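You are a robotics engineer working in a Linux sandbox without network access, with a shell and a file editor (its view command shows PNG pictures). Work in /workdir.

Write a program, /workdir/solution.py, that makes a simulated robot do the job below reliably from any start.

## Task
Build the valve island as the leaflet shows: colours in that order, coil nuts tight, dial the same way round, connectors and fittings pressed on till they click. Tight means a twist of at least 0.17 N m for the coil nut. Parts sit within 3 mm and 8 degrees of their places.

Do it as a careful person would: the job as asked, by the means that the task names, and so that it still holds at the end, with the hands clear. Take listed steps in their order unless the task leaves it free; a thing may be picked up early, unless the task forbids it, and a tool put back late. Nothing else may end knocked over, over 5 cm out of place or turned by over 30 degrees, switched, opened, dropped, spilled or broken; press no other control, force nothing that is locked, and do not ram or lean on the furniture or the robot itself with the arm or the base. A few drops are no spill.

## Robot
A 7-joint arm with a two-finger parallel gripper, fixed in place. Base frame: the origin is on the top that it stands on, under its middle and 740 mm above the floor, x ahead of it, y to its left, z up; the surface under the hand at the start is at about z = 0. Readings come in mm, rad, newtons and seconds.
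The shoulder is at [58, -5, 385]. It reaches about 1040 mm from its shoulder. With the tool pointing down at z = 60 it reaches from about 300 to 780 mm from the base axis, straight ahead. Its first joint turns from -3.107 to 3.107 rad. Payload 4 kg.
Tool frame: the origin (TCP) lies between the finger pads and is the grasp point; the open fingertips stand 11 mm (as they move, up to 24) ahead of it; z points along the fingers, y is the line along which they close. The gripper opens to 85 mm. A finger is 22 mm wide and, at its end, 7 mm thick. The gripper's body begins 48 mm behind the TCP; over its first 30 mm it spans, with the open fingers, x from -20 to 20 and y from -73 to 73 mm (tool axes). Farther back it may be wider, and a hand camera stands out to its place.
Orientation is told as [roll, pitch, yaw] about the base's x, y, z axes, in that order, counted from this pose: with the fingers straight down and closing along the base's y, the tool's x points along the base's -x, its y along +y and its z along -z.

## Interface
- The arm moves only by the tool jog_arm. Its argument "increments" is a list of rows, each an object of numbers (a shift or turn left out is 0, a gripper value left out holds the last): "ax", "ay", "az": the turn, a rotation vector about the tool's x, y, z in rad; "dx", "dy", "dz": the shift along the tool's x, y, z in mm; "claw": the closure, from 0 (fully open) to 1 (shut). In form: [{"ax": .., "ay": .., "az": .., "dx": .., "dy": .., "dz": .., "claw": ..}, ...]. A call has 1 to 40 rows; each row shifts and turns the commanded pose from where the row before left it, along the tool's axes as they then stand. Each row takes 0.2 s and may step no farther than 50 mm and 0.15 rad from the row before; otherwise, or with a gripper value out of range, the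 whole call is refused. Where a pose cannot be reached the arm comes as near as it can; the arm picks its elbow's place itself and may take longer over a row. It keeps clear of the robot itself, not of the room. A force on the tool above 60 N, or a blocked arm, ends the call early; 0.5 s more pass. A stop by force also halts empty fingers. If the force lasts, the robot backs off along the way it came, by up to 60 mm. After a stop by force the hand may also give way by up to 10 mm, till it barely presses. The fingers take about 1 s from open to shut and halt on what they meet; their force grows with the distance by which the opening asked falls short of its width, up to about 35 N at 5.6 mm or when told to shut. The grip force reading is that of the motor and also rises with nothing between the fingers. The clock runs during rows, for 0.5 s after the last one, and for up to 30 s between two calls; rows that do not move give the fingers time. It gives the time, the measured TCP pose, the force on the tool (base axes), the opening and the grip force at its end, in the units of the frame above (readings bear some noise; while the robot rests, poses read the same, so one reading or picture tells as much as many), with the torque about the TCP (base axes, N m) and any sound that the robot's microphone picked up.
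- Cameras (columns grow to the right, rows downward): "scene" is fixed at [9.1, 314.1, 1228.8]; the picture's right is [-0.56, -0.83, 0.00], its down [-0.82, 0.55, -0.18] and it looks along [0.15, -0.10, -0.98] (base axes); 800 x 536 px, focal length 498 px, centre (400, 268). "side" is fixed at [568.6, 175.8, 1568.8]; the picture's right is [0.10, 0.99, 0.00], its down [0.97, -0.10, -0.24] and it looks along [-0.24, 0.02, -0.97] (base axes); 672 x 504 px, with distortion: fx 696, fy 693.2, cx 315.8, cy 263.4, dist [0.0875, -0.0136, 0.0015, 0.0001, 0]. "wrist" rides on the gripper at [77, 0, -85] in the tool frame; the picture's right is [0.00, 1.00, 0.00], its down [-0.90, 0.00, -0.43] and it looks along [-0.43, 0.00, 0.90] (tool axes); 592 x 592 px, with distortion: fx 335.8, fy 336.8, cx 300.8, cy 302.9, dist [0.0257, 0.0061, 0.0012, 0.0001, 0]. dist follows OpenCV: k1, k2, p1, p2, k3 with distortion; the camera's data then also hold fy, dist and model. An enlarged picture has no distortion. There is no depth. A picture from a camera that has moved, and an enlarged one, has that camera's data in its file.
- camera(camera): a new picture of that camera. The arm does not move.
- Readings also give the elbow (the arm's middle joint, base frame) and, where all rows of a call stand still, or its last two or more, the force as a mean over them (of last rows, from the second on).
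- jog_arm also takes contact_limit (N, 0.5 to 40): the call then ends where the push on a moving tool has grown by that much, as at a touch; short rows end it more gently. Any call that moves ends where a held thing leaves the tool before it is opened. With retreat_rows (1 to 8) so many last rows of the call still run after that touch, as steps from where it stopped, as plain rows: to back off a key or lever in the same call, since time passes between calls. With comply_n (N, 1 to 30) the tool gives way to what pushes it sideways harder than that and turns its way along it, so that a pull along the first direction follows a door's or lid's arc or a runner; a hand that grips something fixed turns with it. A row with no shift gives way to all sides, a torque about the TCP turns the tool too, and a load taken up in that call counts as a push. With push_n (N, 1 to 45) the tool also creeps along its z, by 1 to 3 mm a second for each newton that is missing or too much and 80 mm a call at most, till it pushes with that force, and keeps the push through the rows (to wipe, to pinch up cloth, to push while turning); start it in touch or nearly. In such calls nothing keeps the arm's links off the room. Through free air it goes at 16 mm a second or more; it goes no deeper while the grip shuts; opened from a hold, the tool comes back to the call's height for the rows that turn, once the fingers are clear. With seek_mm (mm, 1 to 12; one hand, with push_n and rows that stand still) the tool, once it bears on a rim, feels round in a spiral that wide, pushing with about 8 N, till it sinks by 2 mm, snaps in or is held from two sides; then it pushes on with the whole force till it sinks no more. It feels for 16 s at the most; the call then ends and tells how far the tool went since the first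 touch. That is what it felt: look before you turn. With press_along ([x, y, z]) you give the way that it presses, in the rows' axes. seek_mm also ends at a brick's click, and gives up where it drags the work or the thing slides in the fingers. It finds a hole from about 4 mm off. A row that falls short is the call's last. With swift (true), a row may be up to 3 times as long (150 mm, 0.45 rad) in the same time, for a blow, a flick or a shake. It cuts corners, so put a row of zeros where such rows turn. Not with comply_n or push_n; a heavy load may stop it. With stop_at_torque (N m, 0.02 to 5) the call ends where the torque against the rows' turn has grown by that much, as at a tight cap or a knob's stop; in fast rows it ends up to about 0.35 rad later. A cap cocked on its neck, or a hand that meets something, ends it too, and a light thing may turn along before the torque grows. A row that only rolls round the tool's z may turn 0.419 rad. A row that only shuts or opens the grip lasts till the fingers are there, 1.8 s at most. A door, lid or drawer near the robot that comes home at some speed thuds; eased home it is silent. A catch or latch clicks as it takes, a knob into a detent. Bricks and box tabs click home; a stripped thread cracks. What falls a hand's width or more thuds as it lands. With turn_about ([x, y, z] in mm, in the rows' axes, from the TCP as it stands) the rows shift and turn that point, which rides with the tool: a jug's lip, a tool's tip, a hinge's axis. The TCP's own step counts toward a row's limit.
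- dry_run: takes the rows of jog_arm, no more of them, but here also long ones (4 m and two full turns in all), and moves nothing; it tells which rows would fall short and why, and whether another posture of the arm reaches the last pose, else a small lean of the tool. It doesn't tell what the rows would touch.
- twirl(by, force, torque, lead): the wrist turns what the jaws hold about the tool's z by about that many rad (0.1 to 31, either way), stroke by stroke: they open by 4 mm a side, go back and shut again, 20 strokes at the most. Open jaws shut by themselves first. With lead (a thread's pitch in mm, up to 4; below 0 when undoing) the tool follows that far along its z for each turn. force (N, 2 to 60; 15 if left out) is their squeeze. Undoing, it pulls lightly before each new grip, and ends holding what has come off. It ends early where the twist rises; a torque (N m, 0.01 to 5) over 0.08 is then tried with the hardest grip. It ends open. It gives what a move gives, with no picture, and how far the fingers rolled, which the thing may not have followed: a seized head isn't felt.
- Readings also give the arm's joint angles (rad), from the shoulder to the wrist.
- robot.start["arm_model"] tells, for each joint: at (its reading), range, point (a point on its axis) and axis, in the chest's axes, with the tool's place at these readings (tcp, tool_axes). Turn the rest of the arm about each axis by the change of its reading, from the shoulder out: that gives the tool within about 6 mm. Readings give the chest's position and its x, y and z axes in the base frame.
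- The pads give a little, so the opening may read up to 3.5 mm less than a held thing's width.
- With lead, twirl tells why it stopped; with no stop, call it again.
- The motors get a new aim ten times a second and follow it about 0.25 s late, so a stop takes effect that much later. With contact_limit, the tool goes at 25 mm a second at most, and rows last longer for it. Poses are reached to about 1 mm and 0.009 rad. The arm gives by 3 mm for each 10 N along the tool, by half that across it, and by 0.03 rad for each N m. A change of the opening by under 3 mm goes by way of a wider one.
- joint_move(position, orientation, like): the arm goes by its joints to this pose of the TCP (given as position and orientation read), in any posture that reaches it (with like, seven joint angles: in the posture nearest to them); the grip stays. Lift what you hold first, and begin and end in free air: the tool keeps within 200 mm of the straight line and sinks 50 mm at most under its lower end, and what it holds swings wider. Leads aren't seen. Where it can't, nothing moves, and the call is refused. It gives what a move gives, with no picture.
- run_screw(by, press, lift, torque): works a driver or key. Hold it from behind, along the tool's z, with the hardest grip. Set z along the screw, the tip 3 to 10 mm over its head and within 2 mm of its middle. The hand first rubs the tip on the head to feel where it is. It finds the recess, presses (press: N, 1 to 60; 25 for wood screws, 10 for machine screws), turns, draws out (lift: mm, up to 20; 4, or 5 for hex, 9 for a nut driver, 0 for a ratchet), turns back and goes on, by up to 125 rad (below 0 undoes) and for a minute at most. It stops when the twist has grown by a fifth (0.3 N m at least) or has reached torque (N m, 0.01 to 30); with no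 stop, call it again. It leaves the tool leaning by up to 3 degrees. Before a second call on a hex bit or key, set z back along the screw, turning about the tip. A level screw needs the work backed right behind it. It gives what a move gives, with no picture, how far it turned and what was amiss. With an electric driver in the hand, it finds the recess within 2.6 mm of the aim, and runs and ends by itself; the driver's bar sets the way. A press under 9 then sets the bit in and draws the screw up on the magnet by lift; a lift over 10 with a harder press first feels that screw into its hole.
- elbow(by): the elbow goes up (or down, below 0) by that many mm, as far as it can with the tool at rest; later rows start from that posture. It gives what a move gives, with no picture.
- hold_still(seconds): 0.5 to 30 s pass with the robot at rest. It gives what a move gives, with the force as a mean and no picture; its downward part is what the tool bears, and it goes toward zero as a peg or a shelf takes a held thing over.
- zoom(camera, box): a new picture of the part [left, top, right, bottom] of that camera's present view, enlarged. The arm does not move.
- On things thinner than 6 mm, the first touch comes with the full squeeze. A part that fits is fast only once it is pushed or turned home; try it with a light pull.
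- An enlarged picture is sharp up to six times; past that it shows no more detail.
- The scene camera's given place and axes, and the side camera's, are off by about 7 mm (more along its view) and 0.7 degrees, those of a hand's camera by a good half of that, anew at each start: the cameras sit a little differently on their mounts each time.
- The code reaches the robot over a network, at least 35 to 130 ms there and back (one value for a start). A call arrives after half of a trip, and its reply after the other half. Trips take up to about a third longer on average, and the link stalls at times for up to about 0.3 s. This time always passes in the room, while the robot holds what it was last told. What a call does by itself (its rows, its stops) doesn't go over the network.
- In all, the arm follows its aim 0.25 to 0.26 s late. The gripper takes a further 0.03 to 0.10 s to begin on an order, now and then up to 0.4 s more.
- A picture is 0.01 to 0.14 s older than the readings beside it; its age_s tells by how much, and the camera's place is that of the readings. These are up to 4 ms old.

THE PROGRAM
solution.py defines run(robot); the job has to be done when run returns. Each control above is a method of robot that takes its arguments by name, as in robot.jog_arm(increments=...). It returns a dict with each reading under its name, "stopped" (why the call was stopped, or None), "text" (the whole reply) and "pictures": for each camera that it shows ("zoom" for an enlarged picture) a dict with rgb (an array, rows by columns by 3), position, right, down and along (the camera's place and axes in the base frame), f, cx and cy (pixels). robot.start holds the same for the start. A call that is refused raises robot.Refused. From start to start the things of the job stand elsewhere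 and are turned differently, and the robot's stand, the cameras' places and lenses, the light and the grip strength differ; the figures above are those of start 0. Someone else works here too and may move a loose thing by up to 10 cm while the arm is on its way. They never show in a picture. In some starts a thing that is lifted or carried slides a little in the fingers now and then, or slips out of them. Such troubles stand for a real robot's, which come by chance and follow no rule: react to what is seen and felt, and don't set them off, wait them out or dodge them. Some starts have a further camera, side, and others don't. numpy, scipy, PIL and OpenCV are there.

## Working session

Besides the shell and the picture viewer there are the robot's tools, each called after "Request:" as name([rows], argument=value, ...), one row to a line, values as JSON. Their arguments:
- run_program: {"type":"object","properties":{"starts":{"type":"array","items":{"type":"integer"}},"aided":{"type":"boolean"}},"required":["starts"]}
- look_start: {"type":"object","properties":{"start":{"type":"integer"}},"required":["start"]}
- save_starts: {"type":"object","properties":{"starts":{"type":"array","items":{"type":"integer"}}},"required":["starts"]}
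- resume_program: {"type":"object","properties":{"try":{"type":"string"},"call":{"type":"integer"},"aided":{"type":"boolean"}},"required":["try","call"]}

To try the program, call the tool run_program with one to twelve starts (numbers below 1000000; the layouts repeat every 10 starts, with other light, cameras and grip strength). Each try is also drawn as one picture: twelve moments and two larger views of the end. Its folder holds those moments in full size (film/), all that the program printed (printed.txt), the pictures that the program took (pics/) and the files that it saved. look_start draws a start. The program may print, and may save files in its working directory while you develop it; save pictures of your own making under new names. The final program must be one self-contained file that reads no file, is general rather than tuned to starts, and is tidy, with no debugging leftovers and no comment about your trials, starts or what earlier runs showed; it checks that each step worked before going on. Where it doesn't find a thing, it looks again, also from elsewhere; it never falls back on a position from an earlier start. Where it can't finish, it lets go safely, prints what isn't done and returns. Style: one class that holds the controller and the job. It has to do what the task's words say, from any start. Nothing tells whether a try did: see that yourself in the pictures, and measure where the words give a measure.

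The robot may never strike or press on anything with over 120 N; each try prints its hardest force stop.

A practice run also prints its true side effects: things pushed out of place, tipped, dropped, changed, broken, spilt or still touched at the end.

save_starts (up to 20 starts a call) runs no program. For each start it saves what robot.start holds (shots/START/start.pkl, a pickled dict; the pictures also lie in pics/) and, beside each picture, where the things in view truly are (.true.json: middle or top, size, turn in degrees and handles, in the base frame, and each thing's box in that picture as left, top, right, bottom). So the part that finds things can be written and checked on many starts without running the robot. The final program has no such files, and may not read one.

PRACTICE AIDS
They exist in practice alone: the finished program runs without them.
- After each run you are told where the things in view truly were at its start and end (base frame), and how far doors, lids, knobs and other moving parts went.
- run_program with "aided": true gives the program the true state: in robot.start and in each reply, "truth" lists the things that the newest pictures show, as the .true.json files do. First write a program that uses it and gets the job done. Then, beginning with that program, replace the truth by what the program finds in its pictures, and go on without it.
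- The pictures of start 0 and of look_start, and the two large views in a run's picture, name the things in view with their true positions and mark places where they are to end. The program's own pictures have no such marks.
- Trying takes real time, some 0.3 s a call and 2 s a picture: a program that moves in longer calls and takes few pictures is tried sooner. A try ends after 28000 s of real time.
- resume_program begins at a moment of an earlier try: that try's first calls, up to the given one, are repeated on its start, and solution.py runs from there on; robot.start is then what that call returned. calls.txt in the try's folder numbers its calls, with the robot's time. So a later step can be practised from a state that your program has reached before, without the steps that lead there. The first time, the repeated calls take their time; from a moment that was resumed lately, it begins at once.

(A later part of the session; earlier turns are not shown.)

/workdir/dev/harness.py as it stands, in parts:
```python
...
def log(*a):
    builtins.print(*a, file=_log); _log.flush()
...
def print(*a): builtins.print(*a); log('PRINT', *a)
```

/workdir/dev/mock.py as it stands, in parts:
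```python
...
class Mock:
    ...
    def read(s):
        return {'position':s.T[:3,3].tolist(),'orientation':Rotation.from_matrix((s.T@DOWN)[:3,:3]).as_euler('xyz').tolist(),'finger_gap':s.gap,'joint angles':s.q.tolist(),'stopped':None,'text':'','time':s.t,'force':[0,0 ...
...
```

```bash
cd /workdir; cat dev/p4.py
```

```text
    # ------------------------------------------------------------ taking stock

    def find_island(self):
        for bearing, radius in ((0.3, 380), (-0.3, 380), (0, 420), (0.7, 400), (-0.7, 400), (1.2, 400), (-1.2, 400)):
            self.travel(over_table(bearing, radius))
            self.open_to(FULLY_OPEN)
            self.rest()
            self.island = find_manifold(self.picture())
            if self.island is not None:
                self.mounted = [moved(solid, self.island) for solid in MANIFOLD]
                return
        raise RuntimeError("the manifold is not to be seen")

    def sight_leaflet(self, foot):
        """The leaflet's frame, each time that it is seen from one of several places in front of its foot."""
        for along, twist in ((0, 2.6), (-110, 2.0), (110, -2.4), (0, 0)):
            self.look_at(carry(foot, (-20, along, 30)), 430, foot[:3, :3] @ PAGE_SIDE, twist)
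            view = self.picture()
            view.screens = [solid for solid in view.screens if not any(solid is own for own in self.leaflet)]
            leaflet = find_leaflet(view, self.island)
            if leaflet is not None:
                self.unseen, self.leaflet = [], [moved(solid, leaflet) for solid in LEAFLET_ROOM]
                yield leaflet

    def read_leaflet(self, foot):
        """The colours that the leaflet shows on the stations, and the fittings on the nipples."""
        for leaflet in self.sight_leaflet(foot):
            page = leaflet @ PAGE
            colours = read_colours(self.close_up(carry(page, DRAWN_BODIES.mean(0)), 62), page)
            self.look_at(carry(page, DRAWN_NIPPLES.mean(0) + (0, 0, 10)), 390, leaflet[:3, :3] @ PAGE_SIDE, self.reading["joint angles"][6])
            fittings = read_fittings(self.close_up(carry(page, DRAWN_NIPPLES.mean(0)), 55), page)
            log('leaflet', six(leaflet), colours, fittings)
            if colours and fittings:
                return colours, fittings
        raise RuntimeError("the leaflet cannot be read")

    def calibrate(self):
        """Sights the manifold's ports from all round, to fix its place and the camera's on the hand. False if they disagree."""
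        ports, sightings = carry(self.island, PORTS), []
        for side, span, twist, along in SIGHTINGS:
            self.look_at(carry(self.island, PORTS.mean(0) + (0, along, 0)), span, self.island[:3, :3] @ side, twist)
            view = self.close_up(ports.mean(0), 95)
            sightings += [(view.tool, port, (dot - view.centre) / view.focal) for port, dot in ports_in(view, self.island)]

        def misses(change):
            mount, island = self.mount @ nudge(change[:6]), self.island @ flat(*change[6:])
            seen = [(carry(inv(tool @ mount) @ island, port), ray) for tool, port, ray in sightings]
            return np.concatenate([point[:2] - ray * point[2] for point, ray in seen] + [change[:6] * np.repeat((0.03, 15), 3)])

        fit = least_squares(misses, np.zeros(9), loss="soft_l1", f_scale=0.25, x_scale="jac")
        fit = least_squares(misses, fit.x, loss="cauchy", f_scale=0.4, x_scale="jac")
        log('calibrated', len(sightings), fit.x[:3], fit.x[3:6] * 1000, six(self.island @ flat(*fit.x[6:])), np.median(np.abs(fit.fun)))
        if len({tuple(port) for _, port, _ in sightings}) < len(PORTS) or np.median(np.abs(fit.fun)) > 0.3:
            return False
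        self.mount, self.island = self.mount @ nudge(fit.x[:6]), self.island @ flat(*fit.x[6:])
        self.mounted = [moved(solid, self.island) for solid in MANIFOLD]
        return True

    def survey(self, offset=0.0):
        """Looks over the whole table, first toward the robot and then farther out."""
        inner = [over_table(bearing + offset, 380) for bearing in (1.3, 0.8, 0.25, -0.3, -0.85, -1.4)]
        outer = [over_table(bearing + offset, 470) @ turn(y=0.45) for bearing in (-1.3, -0.7, 0.1, 0.7, 1.3)]
        for pose in inner + outer:
            if self.room_at(pose, self.fixtures, FULLY_OPEN) > 20 and self.can_reach(pose):
                self.travel(pose)
                self.open_to(FULLY_OPEN)
                self.rest()
                view = self.picture()
                self.find_walls(view)
                self.scan(view)

    def take_stock(self):
        """Finds the manifold, the leaflet and the loose parts, and lists the job's steps."""
        self.glide(shift(z=max(0, 350 - self.pose[2, 3])) @ self.aim, 40)
        self.find_island()
        foot = next(self.sight_leaflet(self.island @ shift(210, -150)), None)
        if foot is None:
            raise RuntimeError("the leaflet is not to be seen")
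        if not (self.calibrate() or self.calibrate()):
            raise RuntimeError("the manifold's ports are not where they should be")
        colours, fittings = self.read_leaflet(foot)
        self.survey()
        log('walls', [wall.frame[:2, 3] for wall in self.walls])
        steps = [(("body", colour), shift(0, y, DECK)) for colour, y in zip(colours, STATIONS)]
        steps += [((kind, None), shift(x, y, DECK + z)) for kind, x, z in STACK for y in STATIONS]
        steps += [((kind, None), shift(*nipple) @ turn(z=yaw)) for wanted in ("silencer", "cap", "gauge")
                  for (kind, yaw), nipple in zip(fittings, NIPPLES) if kind == wanted]
        self.steps = [(name, self.island @ seat) for name, seat in steps]

    # ------------------------------------------------------------ fetching a part

    def pose_of(self, name, thing):
        """The pose of a thing if it has the named part's shape, or None. One that may have fallen is also seen from aside."""
        part, extent = PARTS[name[0]], thing.solids[0].half[:2].max()
        views, reach = [self.close_up(thing.spot, max(part.radius, extent) + 14)], np.clip(extent - 7, 8, 36)
        pose, share = locate(part, thing.spot, views, part.rests if name in self.fallen else part.rests[:1], reach)
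        log('located', name, six(pose), round(share, 2), round(thing.unlike[name], 1)); note(self, views[0], part, pose, 'a', share, thing)
        if share < GOOD_MATCH or name in self.fallen:
            spot, across = carry(pose, part.middle), pose[:3, 2 if abs(pose[2, 2]) < 0.7 else 1] * (1, 1, 0)
            sides = [carry(turn(z=way), across) + (0, 0, 1.1) for way in (0, pi, 0.6, pi - 0.6)]
            side = max(sides, key=lambda side: clearance(spot + np.outer((70, 120, 170), side), self.fixtures, 100))
            self.look_at(spot, 200, side, self.reading["joint angles"][6])
            views.append(self.close_up(thing.spot, max(part.radius, extent) + 14))
            pose, share = locate(part, thing.spot, views, part.rests, reach)
            if part is PARTS["nut"]:
                pose = ribs_on_top(pose, views)
            log('lying', six(pose), round(tilt_of(pose), 2), round(share, 2)); note(self, views[1], part, pose, 'e', share, thing)
        return pose if share > GOOD_MATCH else None

    def inspect(self, name, spot, side=(0, 0, 1), doubt=6):
        """The thing near a spot, with its pose, if a close look proves it to be the named part."""
        self.look_at(spot, 230, side)
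        view = self.picture()
        self.scan(view)
        seen = self.thing_near(name, spot, 30)
        pose = self.pose_of(name, seen) if seen is not None and seen.unlike[name] < doubt else None
        if pose is None:
            return None
        proven = thing_at(name, pose)
        self.forget(seen)
        self.scan(view, proven)
        alone = self.thing_near(name, proven.spot, 12)
        log('alone', alone and (alone.name, round(alone.unlike[name], 1)))
        if min(seen.unlike[name], (alone or seen).unlike[name]) > 3.5:
            return None
        self.forget(alone)
        self.things.append(proven)
        return proven

    def look_round_fall(self):
        """Looks along the stretch on which a part has left the fingers."""
        (start, end), self.fall = self.fall, None
        for x, y, _ in np.linspace(end, start, 3 + int(norm(end - start) / 200))[1:-1]:
            self.look_at(np.array([x, y, 130]), 220)
            self.scan(self.picture())

    def find(self, name):
        """A loose part of that name. Each round of the search is less choosy and looks from other places."""
        if self.fall is not None:
            self.look_round_fall()
        for offset, side, doubt in SEARCHES:
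            if offset is not None:
                self.survey(offset)
            tried = []
            while guesses := [thing for thing in self.things if 2 * thing.unlike[name] - thing.unlike[thing.name] < doubt
                              and all(norm(thing.spot - spot) > 12 for spot in tried)]:
                tried.append(min(guesses, key=lambda thing: max(thing.unlike[name], 1.5) + norm(thing.spot - self.pose[:3, 3]) / 1000).spot)
                thing = self.inspect(name, tried[-1], side, doubt + 3)
                if thing is not None:
                    return thing
        raise RuntimeError("it is not to be found")

    def confirm(self, part, pose, within, turned):
        """The pose of a loose part, if it is still about where it was seen."""
        view = self.view_on(part, pose)
        seen, share = refit(part, pose, [view], (5, 5, 0, 0, 0, turned))
        log('confirm', six(inv(pose) @ seen), round(share, 2)); note(self, view, part, seen, 'b', share)
        if share < 0.4 or norm(carry(seen, part.middle) - carry(pose, part.middle)) > within:
            raise RuntimeError("it is no longer where it was seen")
        return seen

    def pick(self, thing, take, width, rest):
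        part, hold = PARTS[thing.name[0]], inv(thing.pose) @ take
        self.open_to(width + PICK_PLAY)
        self.travel(take @ shift(z=-HOVER))
        pose = self.confirm(part, thing.pose, 6, 0.1)
        take = pose @ hold
        try:
            if not self.glide(take, 5, contact_limit=5):
                raise RuntimeError("the fingers met something on the way down")
            pose = self.confirm(part, pose, 3, 0.003)
            self.open_to(0)
            if abs(self.gap - width) > 4.5:
                self.open_to(width + PICK_PLAY)
                raise RuntimeError("the fingers did not close on it")
            self.forget(thing)
            self.load = Rec(name=thing.name, part=part, width=width, held=inv(self.pose) @ pose, rest=rest,
                            source=thing.spot, last_at=self.pose[:3, 3])
        finally:
            self.glide(take @ shift(z=-HOVER), 12)

    def check_hold(self):
        """Looks at the held part and notes how it lies in the fingers now."""
        part, view = self.load.part, self.view_on(self.load.part, self.pose @ self.load.held)
        pose, pivot = self.pose @ self.load.held, self.pose @ shift(*carry(self.load.held, self.load.part.middle))
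        best, most = fit_edges(part, pose, [view], pivot, (1, 0.5, 0.05, 0.01, 0.02, 0.01))
        slides = [pivot @ shift(x, 0, z) @ turn(y=tilt) @ inv(pivot) @ pose
                  for x, z, tilt in product((0, -4, 4), (0, 5, 10), (0, -0.25, 0.25))]
        slid, share = best_fits([fit_edges(part, start, [view], pivot, (5, 0.5, 5, 0.01, 0.2, 0.01)) for start in slides], 1)[0]
        log('in hand', six(inv(pose) @ best), round(most, 2), 'wide', six(inv(pose) @ slid), round(share, 2), 'gap', self.gap)
        if share > most + (0.06 if most < 0.75 else 0.12):
            best, most = slid, share
        note(self, view, part, best, 'c', most)
        if most > 0.4:
            self.load.held = inv(self.pose) @ best
        return most > 0.4

    def let_go(self, width):
        self.load = None
        self.open_to(width + LEAVE_PLAY)
        self.glide(shift(z=50) @ self.aim, 15)

    def set_aside(self):
        """Sets the held part down on a free spot of the table."""
        load = self.load
        for _ in range(3):
            before, put = load.held, self.plan_setting()
            self.travel(shift(z=40) @ put)
            if not self.check_hold():
                self.fallen.add(load.name)
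            if np.less(apart(before, load.held), (3, 0.06)).all():
                break
        self.glide(shift(z=-6) @ put, 2, contact_limit=3)
        self.things.append(thing_at(load.name, self.pose @ load.held))
        self.let_go(load.width)

    def move_aside(self, thing):
        plan = self.plan_move(thing)
        if plan is None:
            raise RuntimeError("the hand cannot get at it")
        log('move', six(plan[0] @ DOWN), 'lean', round(tilt_of(plan[0] @ DOWN), 2), 'width', plan[1], 'to tilt', round(tilt_of(plan[2]), 2))
        if tilt_of(thing.pose) > 0.2:
            self.fallen.add(thing.name)
        self.pick(thing, *plan)
        self.set_aside()

    def fetch(self, name):
        """Picks a part up so that it can go into its seat, after moving it if it lies awkwardly."""
        part = PARTS[name[0]]
        for _ in range(7):
            thing = self.find(name)
            plan = self.plan_hold(name, thing.pose, self.obstacles(thing))
            if plan is not None and self.can_reach(plan[0] @ shift(z=-HOVER), part.width + PICK_PLAY):
                take, put = plan
                log('take', six(take @ DOWN), 'hold', six(inv(thing.pose) @ take @ DOWN))
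                self.pick(thing, take, part.width, part.rests[0])
                self.load.put, self.load.planned = put, inv(take) @ thing.pose
                return
            self.move_aside(thing)
        raise RuntimeError("the hand cannot get hold of it")

    def make_room(self):
        """Moves away the parts that the hand could no longer pick up once the island has grown beside them."""
        finished = self.finished
        for seen in [thing for thing in self.things if clearance(thing.spot[None] + [0, 0, 50], finished, 100) < 100]:
            try:
                thing = self.inspect(seen.name, seen.spot)
                if thing is not None and not self.leads_on(thing.name, thing.pose, self.obstacles(thing)):
                    self.move_aside(thing)
            except RuntimeError as trouble:
                print(f"{title(seen.name)}: {trouble}")
                self.free_hand()

    # ------------------------------------------------------------ mounting a part

    def line_up(self, seat):
        """Brings the held part over its seat. Gives the tool's pose for the part seated."""
        load, part = self.load, self.load.part
        for looks in range(4):
            if np.greater(apart(load.planned, load.held), (3, 0.06)).any():
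                put = self.seating(part, seat, inv(load.held), self.obstacles())
                if put is None:
                    break
                load.put, load.planned = put[1], load.held
            goal = load.put if part is PARTS["nut"] else load.put @ load.planned @ inv(load.held)
            goal = shift(*(seat - goal @ load.held)[:3, 3]) @ goal
            above = shift(z=part.entry + APPROACH) @ goal
            if np.greater(apart(self.aim, above), (4, 0.06)).any():
                self.travel(above)
            elif looks:
                return goal
            if not self.check_hold():
                break
        raise RuntimeError("it lies badly in the fingers")

    def height_over(self, goal):
        return self.pose[2, 3] - goal[2, 3]

    def slide_on(self, goal):
        """Lowers a part over the stud and the pin. True if it went all the way."""
        self.glide(shift(z=-2) @ goal, 3, contact_limit=9)
        return self.height_over(goal) < 1.5

    def stroke(self, centred, reach, gap, twist):
        """Takes a new grip on a nut and turns it on. True if the twist rose to the given one."""
        self.open_to(PARTS["nut"].width + LEAVE_PLAY)
        self.glide(centred @ turn(z=-reach), 2)
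        self.open_to(gap)
        if self.gap < PARTS["nut"].width - 2.5:
            self.lose(("nut", None), self.pose[:3, 3])
        self.glide(centred @ turn(z=reach), stop_at_torque=twist)
        return "torque grew" in (self.reading["stopped"] or "")

    def screw_on(self, goal):
        """Starts a nut on its thread, runs it down with a light grip and tightens it. False if it missed the thread."""
        self.glide(shift(z=4) @ goal, 1, contact_limit=4)
        if self.height_over(goal) > 8.8:
            return False
        nut, stud = self.load.part, shift(*(goal @ self.load.held)[:3, 3])
        for _ in range(3):
            self.glide(stud @ flat(0, 0, -0.3, -0.2) @ inv(stud) @ self.aim)
        self.load, centred = None, stud @ hold_of(nut, nut.tips[0], yaw_of(goal @ DOWN), 0)
        for strokes in range(28):
            if self.stroke(centred, 1.2, nut.width - 4, 0.08) and any(self.stroke(centred, 0.6, 0, twist) for twist in TWISTS):
                log('strokes', strokes)
                return True
        self.let_go(nut.width)
        raise RuntimeError("it does not come tight")

    def clicked(self):
        return "snap" in self.reading["text"] or "click" in self.reading["text"]

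    def press_on(self, goal):
        """Presses a connector or a fitting on, feeling for the socket if it lands on the rim. True if it clicked."""
        self.glide(shift(z=-1) @ goal, 2, contact_limit=4)
        if self.height_over(goal) > 11.5:
            return False
        if self.height_over(goal) > 6.8:
            self.reading = self.robot.jog_arm(increments=[{}] * 3, push_n=14, seek_mm=4, press_along=(-self.pose[2, :3]).tolist())
            self.aim = self.pose
            self.check_load()
            if not self.clicked():
                self.glide(shift(*(self.pose - goal)[:3, 3]) @ goal)
        for _ in range(14):
            if self.clicked():
                log('click', self.height_over(goal), self.reading['force'])
                self.glide(self.pose, 2)
                return True
            if self.reading["force"][2] > HARDEST_PRESS:
                break
            self.glide(shift(z=-1.2) @ self.aim)
        return False

    def seated(self, name, seat):
        """Whether a close look, or a second one from above, shows a part in its seat."""
        part = PARTS[name[0]]
        for again in (False, True):
            if again:
                self.look_at(carry(seat, part.middle) + (0, 0, part.radius), 170, self.island[:3, :3] @ (-0.6, 0, 1))
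            view = self.view_on(part, seat)
            pose, share = fit_edges(part, seat, [view], seat, (2, 2, 3, 0, 0, 0.1 * (len(part.alike) == 1)))
            log('seated', six(inv(seat) @ pose), round(share, 2)); note(self, view, part, pose, 'd', share)
            if share > 0.4 and np.less(apart(pose, seat), (2.5, 0.1)).all():
                return True
        return False

    def install(self, name, seat):
        """Brings the held part into its seat, makes it fast and lets go of it."""
        part = PARTS[name[0]]
        fasten = {"body": self.slide_on, "coil": self.slide_on, "nut": self.screw_on}.get(name[0], self.press_on)
        for aside in ((0, 0), (0, 0), (1, 0), (-1, 0), (0, 1), (0, -1)):
            goal = shift(*aside) @ self.line_up(seat)
            self.glide(shift(z=part.entry + 3) @ goal, 5, contact_limit=6)
            log('over', six(inv(goal) @ self.pose))
            done = fasten(goal)
            log('fastened', done, round(self.height_over(goal), 1), self.reading['force'])
            if done:
                break
            self.glide(shift(z=part.entry + APPROACH) @ goal, 4)
        else:
            raise RuntimeError("it does not go into its seat")
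        self.let_go(part.width)
        if not self.seated(name, seat):
            raise RuntimeError("it is not seen in its seat")
        self.mounted += [moved(solid, seat) for solid in part.solids]

    def mount_part(self, name, seat):
        """Fetches and installs a part, and begins anew if that goes wrong."""
        for tries_left in reversed(range(10)):
            try:
                self.fetch(name)
                return self.install(name, seat)
            except RuntimeError as trouble:
                print(f"{title(name)}: {trouble}")
                if not tries_left:
                    raise
            self.free_hand()

    def free_hand(self):
        """Sets down what the hand holds, unless it leaves the fingers before."""
        try:
            if self.load is not None:
                self.set_aside()
        except RuntimeError:
            if self.load is not None:
                raise

    def build(self):
        try:
            self.take_stock()
            self.make_room()
            while self.steps:
                log('=====', self.steps[0][0], self.reading['time'], round(time.time() - T0))
                self.mount_part(*self.steps[0])
                self.steps.pop(0)
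            print("The valve island is built.")
        except (RuntimeError, self.robot.Refused) as trouble:
            print(f"Stopped: {trouble}. Not mounted: {', '.join(title(name) for name, _ in self.steps) or 'all parts'}.")
        try:
            self.free_hand()
            self.travel(over_table(-0.6, 400))
        except (RuntimeError, self.robot.Refused) as trouble:
            print(f"The hand stays where it is: {trouble}.")
```

```bash
cd /workdir; cat dev/harness.py; cat dev/replay.py; cat dev/lg.sh; cat dev/mk.sh; cat dev/resume.py; cat dev/full.py
```

```text
# ======== development harness
import builtins, pickle, time, traceback
np.set_printoptions(precision=2, suppress=True, linewidth=220)
_log = open('log.txt', 'w'); _replies = open('replies.pk', 'wb')
def log(*a):
    builtins.print(*a, file=_log); _log.flush()
_view_of = view_of
_last = {}
def view_of(picture, tool, mount, screens=()):
    view = _view_of(picture, tool, mount, screens); view.raw = dict(picture, tool=tool, mount=mount); return view
def keep(view, name, **more):
    pickle.dump(dict(view.raw, **more), open(name + '.pkl', 'wb'))
def show(b, tag=''):
    l = b.reading
    log(tag, 't', l['time'], l['position'], l['orientation'], 'F', l['force'], 'T', l['ft_torque'], 'gap', l['finger_gap'], l['grasp_force'], 'q', l['joint angles'], l['stopped'] or '')
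class Spy:
    def __init__(s, robot): s._r = robot; s.n = 0; s.verbose = False; s.truth = None
    def __getattr__(s, k):
        f = getattr(s._r, k)
        if k in ('start', 'Refused') or not callable(f): return f
        def call(**a):
            s.n += 1
            try: l = f(**a)
            except s._r.Refused as e:
                log('   REFUSED', s.n, k, {x: y for x, y in a.items() if x != 'increments'}, e); raise
            if k in ('camera', 'zoom'): s.truth = l.get('truth')
            pickle.dump((s.n, k, {x: y for x, y in l.items() if x != 'pictures'}), _replies); _replies.flush()
            if 'position' in l:
                extra = [x for x in l['text'].split('\n') if x.split(':')[0] not in ('time', 'position', 'orientation', 'force', 'ft_torque', 'finger_gap', 'grasp_force', 'joint angles', 'elbow', 'chest position', 'chest axes', 'mean force', "joints allow a turn about the tool's z of") and not x.startswith('stopped') and x.strip()]
                opts = {x: (np.round(y, 2).tolist() if not isinstance(y, bool) else y) for x, y in a.items() if x not in ('increments', 'position', 'orientation', 'like')}
                dq = '' if 'like' not in a else f"dq {np.abs(np.array(a['like']) - l['joint angles']).max():.2f}"
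                if s.verbose or l['stopped']:
                    log(f'   {s.n} {k} {len(a.get("increments", []))}', opts or '', 't', l['time'], l['position'], l['orientation'], 'F', l['force'], 'T', l['ft_torque'], 'gap', l['finger_gap'], l['grasp_force'], 'q', np.round(l['joint angles'], 2).tolist(), dq, (l['stopped'] or '')[:70], ' | '.join(extra))
            return l
        return call
def start(robot, job, verbose=True):
    spy = Spy(robot); spy.verbose = verbose
    pickle.dump(dict(robot.start, pictures={'wrist': robot.start['pictures']['wrist']}), open('start.pk', 'wb'))
    b = ValveIslandBuilder(spy); t = time.time()
    try: job(b)
    except Exception: log(traceback.format_exc())
    log('real seconds', round(time.time() - t), 'cpu', round(time.process_time()))
def overlay(view, part, pose, name, screens=(), text=''):
    im = np.ascontiguousarray((255 * (np.clip(np.exp(view.tone) - 6, 0, 255) / 255) ** 0.6).astype(np.uint8)[..., ::-1])
    for u in project(view, shown_edges(part, pose, view)[0]):
        cv2.circle(im, (int(round(u[0])), int(round(u[1]))), 1, (0, 255, 0), -1)
    cv2.putText(im, text, (5, 580), 0, 0.8, (0, 255, 255), 2)
    cv2.imwrite(name + '.jpg', im)
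def six(T): return np.r_[T[:3, 3], np.degrees(rotvec(T))]
T0 = time.time(); _n = [0]
def note(b, view, part, pose, tag, share, thing=None):
    name = f"{b.robot.n:04}{tag}"
    pickle.dump(dict(pose=pose, tool=view.tool, mount=b.mount, gap=b.gap, kind=[k for k in PARTS if PARTS[k] is part][0], share=share, island=b.island,
                     screens=view.screens, thing=thing, truth=getattr(b.robot, 'truth', None)), open(name + '.pk', 'wb'))
    if share < 0.5: overlay(view, part, pose, name, (), f'{name} {share:.2f}')
def print(*a): builtins.print(*a); log('PRINT', *a)
"""exec this, then b = replay(run, upto, version): runs the program on the recorded replies till call `upto`."""
import sys,pickle,glob,time,re,json,os,ast
sys.path.insert(0,'/workdir/dev')
VER=os.environ.get('VER','')
exec(''.join(open(f'/workdir/dev/p{i}{VER}.py').read() for i in (1,2,3,4)))
np.set_printoptions(precision=2, suppress=True, linewidth=220)
def six(T): return np.r_[T[:3, 3], np.degrees(rotvec(T))]
def log(*a):
    if os.environ.get('LOG'): print(*a)
def note(*a): pass
T0=0
class Halt(BaseException): pass
class Replay:
    class Refused(Exception): pass
    def __init__(s,run,upto):
        s.dir=d='/workdir/runs/'+run; s.n=0; s.upto=upto; L=open(d+'/log.txt').read()
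        s.refused={int(m) for m in re.findall(r'REFUSED (\d+)',L)}
        s.files=iter(sorted([f for f in glob.glob(d+'/pics/*.png') if not os.path.basename(f).startswith('000_')],key=lambda f:int(os.path.basename(f).split('_')[0])))
        s.replies={}
        if os.path.exists(d+'/replies.pk'):
            s.start=pickle.load(open(d+'/start.pk','rb')); f=open(d+'/replies.pk','rb')
            while f.peek(1): n,k,l=pickle.load(f); s.replies[n]=(k,l)
        else:
            s.start=pickle.load(open(f'/workdir/shots/{run.split("start")[1]}/start.pkl','rb'))
            for m in re.finditer(r'^   (\d+) (\w+) \d+ .*? t (\S+) (\[.*?\]) (\[.*?\]) F (\[.*?\]) T \[.*?\] gap (\S+) \S+ q (\[.*?\]) (?:dq \S+)? (.*)$',L,re.M):
                e=ast.literal_eval; t=m[9].strip()
                s.replies[int(m[1])]=(m[2],{'time':float(m[3]),'position':e(m[4]),'orientation':e(m[5]),'force':e(m[6]),'finger_gap':float(m[7]),'joint angles':e(m[8]),'text':t,'stopped':t if re.match('stopped|the ',t) else None})
    def __getattr__(s,k):
        def call(**a):
            s.n+=1
            if s.n>s.upto: raise Halt
            if s.n in s.refused: raise s.Refused()
            if k in('camera','zoom'):
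                f=next(s.files); p=json.load(open(f[:-4]+'.json')); p['rgb']=cv2.imread(f)[...,::-1]
                return {'pictures':{'wrist':p,'zoom':p}}
            kk,l=s.replies.get(s.n,(None,None))
            if kk!=k: print('DIVERGED at',s.n,k,kk); raise Halt
            return l
        return call
def replay(run,upto,patch=None):
    b=ValveIslandBuilder(Replay(run,upto))
    if patch: patch(b)
    try: b.build()
    except Halt: pass
    return b
def save(b,f): 
    pickle.dump({k:v for k,v in vars(b).items() if k!='robot' and not callable(v)},open(f,'wb'))
#!/bin/bash
# lg.sh dir pattern before after : compact log view
grep -E -B${3:-5} -A${4:-5} -m${5:-1} "$2" /workdir/runs/$1/log.txt | sed -E 's/ T \[[^]]*\]//; s/ +/ /g; s/, /,/g; s/contact_limit/cl/; s/the force on the tool changed by as much as was aske/TOUCH/' | cut -c1-${W:-230}
#!/bin/bash
cd /workdir; cat dev/p1.py dev/p2.py dev/p3.py dev/p4.py dev/harness.py "$@" > solution.py; python3 -m py_compile solution.py
ARM = {'at': [-0.46688, 0.67422, -1.02695, 1.60867, 0.60772, 1.21039, 2.45603], 'range': [[-3.05433, 3.05433], [-2.19911, 2.19911], [-3.05433, 3.05433], [0.03491, 2.53073], [-3.05433, 3.05433], [-2.04204, 2.04204], [-3.05433, 3.05433]], 'point': [[60.0, 0.0, -128.3], [57.6, -4.8, 0.0], [172.0, -69.6, 164.4], [287.0, -123.8, 332.1], [435.6, 4.5, 262.1], [512.3, 67.4, 224.8], [512.2, 67.5, 57.3]], 'axis': [[0.0, 0.0, 1.0], [0.4501, 0.893, 0.0], [-0.5575, 0.281, -0.7812], [-0.3641, 0.763, 0.5342], [-0.7245, -0.5924, 0.3524], [-0.6331, 0.7741, -0.0002], [-0.0003, 0.0, 1.0]], 'slides': [False, False, False, False, False, False, False], 'tcp': [512.2, 67.5, -84.7], 'tool_axes': [[-1.0, -0.0001, -0.0003], [-0.0001, 1.0, 0.0], [0.0003, 0.0, -1.0]]}
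_init = ValveIslandBuilder.__init__
def resumed_init(self, robot):
    if 'wrist' not in robot.start.get('pictures', {}):
        robot.start['pictures'] = robot.camera(camera='wrist')['pictures']
    if 'arm_model' not in robot.start: robot.start['arm_model'] = ARM
    _init(self, robot)
ValveIslandBuilder.__init__ = resumed_init
def run(robot): start(robot, lambda b: b.build())
```

```bash
cd /workdir; n=$(grep -n "^ *1112" runs/027_start60/log.txt | head -1 | cut -d: -f1); echo $n; tail -n 62 runs/027_start60/log.txt | cut -c1-420
```

```text
   1102 joint_move 0  t 2184.2 [187.6, -159.6, 133.8] [0.007, 0.447, 0.398] F [0.6, -0.2, 0.1] T [-0.01, 0.02, -0.02] gap 85.0 0.1 q [-0.1, 0.65, 0.43, 2.44, 0.21, 0.4, -2.47] dq 0.07  
   1103 hold_still 0 {'seconds': 0.5} t 2185.2 [187.6, -159.6, 133.8] [0.007, 0.447, 0.398] F [0.1, -0.6, -0.1] T [-0.06, -0.01, 0.02] gap 85.0 0.0 q [-0.1, 0.65, 0.43, 2.44, 0.21, 0.4, -2.47]   
located ('connector', None) [ 152.58 -174.77    0.      0.      0.    167.76] 0.79 0.5
alone (('connector', None), np.float64(0.5))
take [ 157.24 -175.78   30.53    1.22   11.42  -12.2 ] hold [ -4.77   0.    30.53 -17.97   0.   179.1 ]
   1106 jog_arm 1  t 2188.4 [188.2, -160.0, 134.8] [0.007, 0.447, 0.391] F [0.1, 0.3, 0.3] T [0.0, -0.01, 0.02] gap 34.7 0.1 q [-0.1, 0.65, 0.43, 2.43, 0.21, 0.41, -2.47]   
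   1107 joint_move 0  t 2190.8 [168.4, -178.4, 89.7] [0.003, 0.204, -0.215] F [-0.4, 0.1, 0.3] T [0.03, 0.07, -0.01] gap 34.7 0.1 q [-0.72, 0.7, 0.18, 2.49, 0.01, 0.12, -2.5] dq 0.02  
   1108 hold_still 0 {'seconds': 0.5} t 2191.8 [168.4, -178.4, 89.7] [0.004, 0.204, -0.213] F [0.2, -0.9, 0.2] T [0.03, -0.02, 0.01] gap 34.7 0.0 q [-0.72, 0.7, 0.18, 2.49, 0.01, 0.12, -2.5]   
confirm [ 0.28 -0.08  0.    0.    0.    0.06] 0.67
   1110 jog_arm 13 {'contact_limit': 5} t 2195.1 [157.2, -175.2, 30.4] [0.002, 0.199, -0.215] F [0.1, 0.1, 0.2] T [0.03, -0.01, -0.03] gap 34.7 0.0 q [-0.77, 0.94, 0.15, 2.51, -0.01, -0.14, -2.48]   
   1111 hold_still 0 {'seconds': 0.5} t 2196.1 [157.4, -175.5, 30.7] [0.0, 0.197, -0.215] F [-0.4, -0.1, 0.1] T [-0.02, 0.02, 0.0] gap 34.7 0.1 q [-0.77, 0.94, 0.15, 2.51, -0.01, -0.15, -2.48]   
confirm [-0.14  0.25  0.    0.    0.   -0.  ] 0.9
   1113 jog_arm 1  t 2197.4 [157.4, -175.5, 30.7] [0.0, 0.197, -0.215] F [-0.2, 0.0, 0.2] T [0.03, 0.02, 0.0] gap 22.1 35.3 q [-0.77, 0.94, 0.15, 2.51, -0.01, -0.15, -2.48]   
   1114 jog_arm 6  t 2199.2 [168.1, -177.4, 89.1] [0.0, 0.197, -0.215] F [-0.1, -0.8, -0.4] T [0.01, 0.01, 0.01] gap 22.1 35.0 q [-0.71, 0.7, 0.19, 2.5, -0.03, 0.1, -2.46]   
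   1115 joint_move 0  t 2201.1 [167.8, -177.1, 170.1] [0.002, 0.2, -0.215] F [-0.4, 0.0, -1.4] T [-0.02, -0.03, -0.02] gap 22.1 34.4 q [-0.65, 0.39, 0.26, 2.46, 0.06, 0.46, -2.52] dq 0.02  
   1116 joint_move 0  t 2204.1 [304.7, -38.8, 168.1] [-0.002, 0.164, 1.459] F [-0.2, 0.1, -1.2] T [0.01, -0.03, 0.02] gap 22.1 34.4 q [0.22, 0.39, 0.23, 2.47, 0.24, 0.32, -1.92] dq 0.02  
   1117 joint_move 0  t 2207.0 [263.3, 201.5, 169.8] [0.004, 0.197, 3.136] F [-0.1, -0.2, 1.0] T [0.0, 0.03, 0.0] gap 22.1 34.2 q [1.09, 0.39, 0.18, 2.47, 0.49, 0.2, -1.41] dq 0.04  
   1118 joint_move 0  t 2209.1 [263.8, 201.2, 133.3] [0.004, 0.197, 3.14] F [-0.8, -0.8, 0.1] T [0.01, -0.01, -0.02] gap 22.1 34.5 q [1.18, 0.53, 0.31, 2.51, 0.11, 0.0, -1.03] dq 0.10  
   1119 hold_still 0 {'seconds': 0.5} t 2210.2 [263.9, 201.6, 133.7] [0.002, 0.197, 3.14] F [0.3, -0.2, -0.8] T [0.0, -0.01, 0.01] gap 22.1 34.7 q [1.18, 0.53, 0.31, 2.51, 0.11, 0.0, -1.03]   
in hand [ 0.52 -0.06  0.09  0.08  0.58 -0.03] 0.71 wide [-0.69 -0.27 -1.86  0.08  1.53 -0.01] 0.89 gap 22.1
   1121 jog_arm 3 {'contact_limit': 6} t 2212.3 [263.9, 202.1, 120.8] [0.004, 0.223, 3.14] F [0.1, -0.1, 0.2] T [-0.01, 0.03, 0.01] gap 22.1 34.8 q [1.23, 0.6, 0.35, 2.53, 0.09, -0.08, -1.04]   
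over [  2.77  -0.2  -12.05  -0.13  -0.04  -0.08]
   1122 jog_arm 7 {'contact_limit': 4} t 2213.7 [263.8, 201.7, 115.9] [0.002, 0.223, 3.14] F [0.5, 0.1, -0.7] T [-0.02, 0.06, -0.01] gap 22.1 34.5 q [1.23, 0.61, 0.34, 2.53, 0.08, -0.1, -1.04]  stopped in row 4: the force on the tool changed by as much as was aske 
   1123 jog_arm 3 {'push_n': 14, 'seek_mm': 4, 'press_along': [-0.22, -0.0, 0.98]} t 2217.2 [249.4, 203.8, 112.1] [0.017, 0.216, -3.129] F [-5.3, -1.3, 0.5] T [-0.05, 0.18, -0.03] gap 23.0 34.8 q [1.28, 0.63, 0.33, 2.54, 0.01, -0.1, -1.02]  stopped in row 3: the force on the tool passed its limit at 60 N (the  out of reach, approached as far as the arm can: row 3 (row 3: joint 4 at its end (1 is at the shoulder); sho
   1124 jog_arm 1  t 2219.4 [249.1, 203.3, 112.6] [0.0, 0.229, 3.138] F [-2.0, -2.3, 2.1] T [-0.11, 0.09, -0.02] gap 22.3 35.1 q [0.55, 0.75, -0.68, 2.53, -1.37, -0.66, 0.3]   stops so far: 1, the hardest at 60 N
   1125 jog_arm 1  t 2220.2 [249.1, 203.3, 112.5] [0.002, 0.23, 3.138] F [-2.3, -3.2, 3.9] T [-0.1, 0.04, -0.05] gap 22.3 34.6 q [0.52, 0.77, -0.72, 2.53, -1.39, -0.69, 0.31]   stops so far: 1, the hardest at 60 N
   1126 jog_arm 1  t 2220.9 [249.2, 203.4, 112.7] [0.0, 0.234, 3.138] F [-3.1, -3.6, 10.7] T [-0.1, -0.02, -0.1] gap 22.3 34.5 q [0.5, 0.79, -0.76, 2.53, -1.39, -0.73, 0.31]   stops so far: 1, the hardest at 60 N
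   1127 jog_arm 1  t 2221.7 [249.2, 203.4, 112.6] [0.0, 0.236, 3.138] F [-3.6, -3.8, 12.6] T [-0.14, -0.09, -0.07] gap 22.3 35.4 q [0.48, 0.81, -0.8, 2.53, -1.4, -0.76, 0.31]   stops so far: 1, the hardest at 60 N
   1128 jog_arm 1  t 2222.4 [249.2, 203.4, 112.3] [0.0, 0.238, 3.138] F [-4.3, -4.5, 15.2] T [-0.14, -0.12, -0.07] gap 22.3 35.1 q [0.47, 0.83, -0.83, 2.53, -1.4, -0.8, 0.32]   stops so far: 1, the hardest at 60 N
   1129 jog_arm 1  t 2223.2 [249.2, 203.3, 111.9] [0.0, 0.239, 3.138] F [-5.4, -4.1, 17.7] T [-0.15, -0.16, -0.12] gap 22.3 35.1 q [0.45, 0.84, -0.86, 2.53, -1.4, -0.83, 0.32]   stops so far: 1, the hardest at 60 N
   1130 jog_arm 1  t 2223.9 [249.3, 203.3, 111.1] [0.0, 0.239, 3.138] F [-3.7, -4.5, 18.7] T [-0.14, -0.16, -0.13] gap 22.3 34.6 q [0.43, 0.87, -0.9, 2.53, -1.41, -0.87, 0.32]   stops so far: 1, the hardest at 60 N
   1131 jog_arm 1  t 2224.7 [249.4, 203.1, 110.7] [0.0, 0.241, 3.138] F [-3.3, -6.3, 19.9] T [-0.1, -0.17, -0.09] gap 22.3 34.0 q [0.41, 0.89, -0.93, 2.53, -1.41, -0.9, 0.32]   stops so far: 1, the hardest at 60 N
   1132 jog_arm 1  t 2225.4 [249.5, 202.8, 110.6] [-0.002, 0.241, 3.138] F [-3.3, -4.3, 24.4] T [-0.11, -0.17, -0.1] gap 22.0 35.4 q [0.4, 0.91, -0.95, 2.54, -1.41, -0.92, 0.32]   stops so far: 1, the hardest at 60 N
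fastened False 2.2 [-3.3, -4.3, 24.4]
   1133 jog_arm 10  t 2228.0 [260.6, 203.5, 133.5] [-0.003, 0.218, 3.142] F [-6.5, -0.4, -1.6] T [0.0, 0.2, 0.01] gap 22.0 34.9 q [0.3, 0.81, -1.0, 2.49, -1.55, -0.84, 0.53]   stops so far: 1, the hardest at 60 N
   1134 hold_still 0 {'seconds': 0.5} t 2229.1 [260.6, 203.6, 133.7] [-0.003, 0.22, 3.142] F [-6.8, -0.1, -1.6] T [0.03, 0.2, -0.03] gap 22.0 34.8 q [0.3, 0.81, -1.0, 2.49, -1.56, -0.84, 0.53]   stops so far: 1, the hardest at 60 N
in hand [-0.34  0.3  -0.1  -0.04 -0.17  0.05] 0.24 wide [ 13.7   -0.14  -0.27  -0.2  -14.03  -0.13] 0.85 gap 22.0
   1136 joint_move 0  t 2231.6 [261.0, 203.6, 170.7] [-0.003, 0.222, 3.14] F [-1.1, -0.2, -0.2] T [-0.01, -0.03, -0.02] gap 22.0 35.2 q [0.24, 0.64, -1.04, 2.46, -1.78, -0.76, 0.75] dq 0.01  stops so far: 1, the hardest at 60 N
   REFUSED 1137 joint_move {'position': [258.6662819499645, 201.87647105996263, 169.9999669175295], 'orientation': [-0.0017863242655471456, -0.021171675359058506, 3.1405285194039267], 'like': [0.7534679131140155, 0.4128002786036685, -0.023054586303492074, 2.3404771022638777, -0.017264377480049165, 0.40225263855439747, -0.7597137474209275]} it found no way there; nothing moved
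   1138 joint_move 0  t 2234.2 [260.8, 202.8, 260.1] [-0.004, 0.216, 3.138] F [0.7, 0.5, -1.0] T [-0.03, 0.01, -0.01] gap 22.0 34.6 q [-0.11, 0.38, -1.36, 2.32, -2.32, -0.84, 1.32] dq 0.01  stops so far: 1, the hardest at 60 N
   REFUSED 1139 joint_move {'position': [308.7004192779178, 394.8337226833219, 305.85418426132264], 'orientation': [-0.6307444769434816, 0.2726434609568036, 3.083988332477335], 'like': [0.32531741043635165, 0.27642924078712217, -0.6852098647684659, 2.2698870666303037, -1.1668400789567175, -0.03332594945033407, 0.27787601625410696]} it found no way there; nothing moved
   REFUSED 1140 joint_move {'position': [429.0049335800732, 321.0449370475297, 262.5015254438635], 'orientation': [-0.4639541064938628, 0.44140449336331455, 3.1404962118550843], 'like': [0.1044345826669779, 0.44556014811196043, -0.6790652506321962, 2.219752265011843, -1.1579954421420893, -0.16001617594449047, 0.6604827879917812]} it found no way there; nothing moved
   REFUSED 1141 joint_move {'position': [421.7565937743151, 360.54377842787653, 316.91276628254843], 'orientation': [-0.5753885177578539, 0.4730974139948936, -3.1118896047157243], 'like': [0.10439538890883508, 0.3500895665611924, -0.6791113440897195, 2.16580494455245, -1.1580259576781347, -0.010598328565692872, 0.6605009206304168]} it found no way there; nothing moved
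   REFUSED 1142 joint_move {'position': [328.2514636040205, 349.0936744384835, 247.5423832359458], 'orientation': [-0.5022306524413294, 0.2821361910297273, 3.029340190117513], 'like': [0.32073395655700776, 0.39840013930183427, -0.6905272931517461, 2.331738551131939, -1.1666321887400244, -0.21787368072280122, 0.28064312628953636]} it found no way there; nothing moved
   REFUSED 1143 joint_move {'position': [309.7319366264057, 394.71816708399405, 305.5426409112637], 'orientation': [-0.6308488471939366, 0.2729149460792104, 3.0825809540651865], 'like': [0.31984808051729746, 0.27951927318931136, -0.6903671656426469, 2.2691714103782017, -1.1667380073528228, -0.0364372880014, 0.2792969744595517]} it found no way there; nothing moved
PRINT connector: there is no free way for the arm
   REFUSED 1144 joint_move {'position': [539.6201144891097, -7.612291396375667, 239.01826951788638], 'orientation': [-0.410953477651665, 0.4299432865600501, 2.4479590050451545], 'like': [-0.6046127918467801, 0.49501292185381135, -0.6795594200561514, 2.236321431140897, -1.1580072000062112, -0.21546216844651966, 0.6851176052412509]} it found no way there; nothing moved
   REFUSED 1145 joint_move {'position': [555.3942285761043, 21.49251720763725, 285.49071321857866], 'orientation': [-0.5035458480904221, 0.4604906748273696, 2.474727685342095], 'like': [-0.6046842327389166, 0.3981287009653912, -0.679630389942512, 2.202837043232976, -1.1581491913903412, -0.0850936389515845, 0.6851848691090522]} it found no way there; nothing moved
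   1146 joint_move 0  t 2240.9 [294.6, 251.6, 319.9] [-0.007, 0.215, 3.137] F [0.4, 0.2, -0.3] T [0.02, 0.0, 0.01] gap 22.0 34.9 q [-0.1, 0.44, -1.42, 2.05, -2.4, -1.08, 1.47] dq 0.01  stops so far: 1, the hardest at 60 N
   REFUSED 1147 joint_move {'position': [650.2314758989377, 42.587985476580414, 412.7806383623573], 'orientation': [-0.7076443929511443, 0.6655141651754204, 2.4141239527892386], 'like': [-0.5940874659438984, 0.32576630096884085, -0.7078714557830408, 1.97995697494534, -1.2020504577494402, -0.023586093977640665, 0.7560117524124326]} it found no way there; nothing moved
   REFUSED 1148 joint_move {'position': [636.4759123622525, 16.06538867556749, 368.81015788251625], 'orientation': [-0.6181677353449911, 0.6386358935457013, 2.40323317504865], 'like': [-0.5991949113695004, 0.3737507068042537, -0.7111221941031907, 2.0338507791746645, -1.202724800950759, -0.12172944014187492, 0.757720739138353]} it found no way there; nothing moved
   REFUSED 1149 joint_move {'position': [612.1513559774286, 131.58338042840106, 334.68567043339834], 'orientation': [-0.5596921015069567, 0.6109199118903259, 2.6097596098511446], 'like': [-0.35010012344241437, 0.4251830147997749, -0.7106082893767348, 2.064697761760506, -1.20249479321231, -0.21458456356324684, 0.7329761177766886]} it found no way there; nothing moved
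   REFUSED 1150 joint_move {'position': [623.9426894120721, 183.20286032679195, 412.8172297942767], 'orientation': [-0.721048128169148, 0.6526935451080678, 2.6316761401290893], 'like': [-0.3500946916897696, 0.32871255172877245, -0.7105945536606831, 1.9782339203919634, -1.202553933062067, -0.031650330238057967, 0.7330230190414591]} it found no way there; nothing moved
PRINT Stopped: there is no free way for the arm. Not mounted: connector, connector, silencer, silencer, cap, gauge.
   REFUSED 1151 joint_move {'position': [625.7412511768541, -5.348253928101244, 333.7949505189073], 'orientation': [-0.5464106455465129, 0.6176373402711515, 2.39307236064094], 'like': [-0.5991842327389165, 0.4236287009653912, -0.711130389942512, 2.0678370432329762, -1.2026491913903412, -0.20559363895158445, 0.7576848691090522]} it found no way there; nothing moved
   REFUSED 1152 joint_move {'position': [649.672949809541, 41.93207133298638, 412.12954184867374], 'orientation': [-0.7076212582907437, 0.6634282799909093, 2.4142476716288543], 'like': [-0.5991847944797911, 0.32663146326520986, -0.7110841480760776, 1.9811681183243242, -1.2027841421347951, -0.021927598543443283, 0.7577367456132119]} it found no way there; nothing moved
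   REFUSED 1153 joint_move {'position': [623.9426894120721, 183.20286032679195, 412.8172297942767], 'orientation': [-0.721048128169148, 0.6526935451080678, 2.6316761401290893], 'like': [-0.3500946916897696, 0.32871255172877245, -0.7105945536606831, 1.9782339203919634, -1.202553933062067, -0.031650330238057967, 0.7330230190414591]} it found no way there; nothing moved
   REFUSED 1154 joint_move {'position': [636.4759123622525, 16.06538867556749, 368.81015788251625], 'orientation': [-0.6181677353449911, 0.6386358935457013, 2.40323317504865], 'like': [-0.5991949113695004, 0.3737507068042537, -0.7111221941031907, 2.0338507791746645, -1.202724800950759, -0.12172944014187492, 0.757720739138353]} it found no way there; nothing moved
   REFUSED 1155 joint_move {'position': [612.1513559774286, 131.58338042840106, 334.68567043339834], 'orientation': [-0.5596921015069567, 0.6109199118903259, 2.6097596098511446], 'like': [-0.35010012344241437, 0.4251830147997749, -0.7106082893767348, 2.064697761760506, -1.20249479321231, -0.21458456356324684, 0.7329761177766886]} it found no way there; nothing moved
   REFUSED 1156 joint_move {'position': [623.9426894120721, 183.20286032679195, 412.8172297942767], 'orientation': [-0.721048128169148, 0.6526935451080678, 2.6316761401290893], 'like': [-0.3500946916897696, 0.32871255172877245, -0.7105945536606831, 1.9782339203919634, -1.202553933062067, -0.031650330238057967, 0.7330230190414591]} it found no way there; nothing moved
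PRINT The hand stays where it is: there is no free way for the arm.
real seconds 2508 cpu 118
```

```bash
cd /workdir; cat > dev/stats.py <<'E'
import sys,glob,re,ast,numpy as np
for d in sorted(sum([glob.glob(f'/workdir/runs/{p}*') for p in sys.argv[1:]],[])):
    L=open(d+'/log.txt').read()
    q=np.array([ast.literal_eval(m) for m in re.findall(r' q (\[.*?\])',L)])
    seeks=re.findall(r'^.*seek_mm.*$',L,re.M)
    print(d[-11:],'calls',len(q),'ref',L.count('REFUSED'),'|J3| %.2f |J5| %.2f'%(abs(q[:,2]).max(),abs(q[:,4]).max()),'J4>=2.53:',(q[:,3]>=2.53).sum(),'outreach',L.count('out of reach'),'seeks',[('snap' in s) for s in seeks],'clicks',L.count('\nclick '),'strokes',re.findall(r'strokes (\d+)',L),'F60',L.count('passed its limit'), 'prints',L.count('PRINT')-1)
E
python3 dev/stats.py 024 027
```

```text
024_start50 calls 846 ref 0 |J3| 1.17 |J5| 0.80 J4>=2.53: 3 outreach 0 seeks [True, True, True] clicks 8 strokes ['15', '15', '15', '15'] F60 0 prints 0
024_start51 calls 851 ref 0 |J3| 1.00 |J5| 1.43 J4>=2.53: 0 outreach 0 seeks [True] clicks 2 strokes ['15', '15', '15', '15'] F60 0 prints 12
024_start52 calls 946 ref 0 |J3| 1.37 |J5| 1.46 J4>=2.53: 0 outreach 0 seeks [True, True, True] clicks 8 strokes ['15', '15', '15', '15'] F60 0 prints 0
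024_start53 calls 819 ref 0 |J3| 0.94 |J5| 0.92 J4>=2.53: 8 outreach 0 seeks [True, True, True, True] clicks 8 strokes ['15', '15', '15', '15'] F60 0 prints 0
024_start54 calls 838 ref 0 |J3| 0.97 |J5| 0.76 J4>=2.53: 0 outreach 0 seeks [True, True] clicks 8 strokes ['15', '15', '15', '15'] F60 0 prints 0
024_start55 calls 853 ref 0 |J3| 0.93 |J5| 1.34 J4>=2.53: 31 outreach 0 seeks [True, True, True, True] clicks 8 strokes ['15', '15', '15', '15'] F60 0 prints 0
024_start56 calls 849 ref 0 |J3| 1.03 |J5| 0.73 J4>=2.53: 2 outreach 0 seeks [True, True, True, True] clicks 8 strokes ['15', '15', '15', '15'] F60 0 prints 1
024_start57 calls 921 ref 0 |J3| 1.16 |J5| 1.57 J4>=2.53: 0 outreach 0 seeks [False, True, True, True] clicks 8 strokes ['15', '15', '15', '15'] F60 0 prints 2
024_start58 calls 1418 ref 0 |J3| 0.97 |J5| 1.47 J4>=2.53: 0 outreach 0 seeks [True, True, True] clicks 8 strokes ['15', '15', '15', '15'] F60 0 prints 10
024_start59 calls 1522 ref 1 |J3| 1.13 |J5| 1.09 J4>=2.53: 0 outreach 0 seeks [True, True, True, True, True] clicks 7 strokes ['15', '15', '15', '15'] F60 0 prints 11
027_start60 calls 944 ref 22 |J3| 1.42 |J5| 2.40 J4>=2.53: 13 outreach 1 seeks [True, False] clicks 2 strokes ['15', '15', '15', '15'] F60 1 prints 6
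027_start61 calls 804 ref 0 |J3| 0.87 |J5| 1.40 J4>=2.53: 0 outreach 0 seeks [True, True] clicks 8 strokes ['15', '15', '15', '15'] F60 0 prints 0
027_start62 calls 958 ref 0 |J3| 0.94 |J5| 1.47 J4>=2.53: 0 outreach 0 seeks [True, True, True, True, True] clicks 8 strokes ['16', '15', '15', '15'] F60 0 prints 5
027_start63 calls 852 ref 0 |J3| 0.90 |J5| 1.43 J4>=2.53: 8 outreach 0 seeks [True] clicks 8 strokes ['15', '15', '15', '15'] F60 0 prints 1
027_start64 calls 854 ref 0 |J3| 1.00 |J5| 0.84 J4>=2.53: 0 outreach 0 seeks [True] clicks 8 strokes ['15', '15', '15', '15'] F60 0 prints 2
027_start65 calls 852 ref 0 |J3| 0.92 |J5| 1.34 J4>=2.53: 22 outreach 0 seeks [True, True] clicks 8 strokes ['15', '15', '15', '15'] F60 0 prints 0
027_start66 calls 889 ref 0 |J3| 0.96 |J5| 1.21 J4>=2.53: 23 outreach 0 seeks [] clicks 8 strokes ['15', '15', '15', '15'] F60 0 prints 1
027_start67 calls 863 ref 0 |J3| 0.97 |J5| 0.73 J4>=2.53: 0 outreach 0 seeks [True, True] clicks 8 strokes ['15', '15', '15', '15'] F60 0 prints 0
027_start68 calls 880 ref 0 |J3| 0.95 |J5| 1.46 J4>=2.53: 6 outreach 0 seeks [True, True] clicks 8 strokes ['15', '15', '15', '15'] F60 0 prints 2
027_start69 calls 888 ref 0 |J3| 1.02 |J5| 1.49 J4>=2.53: 0 outreach 0 seeks [] clicks 8 strokes ['15', '15', '15', '15'] F60 0 prints 1
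027_start70 calls 883 ref 0 |J3| 1.07 |J5| 0.66 J4>=2.53: 0 outreach 0 seeks [True, True] clicks 8 strokes ['15', '15', '15', '15'] F60 0 prints 1
027_start71 calls 1018 ref 0 |J3| 1.40 |J5| 1.40 J4>=2.53: 0 outreach 0 seeks [] clicks 8 strokes ['15', '15', '15', '15'] F60 0 prints 3
```

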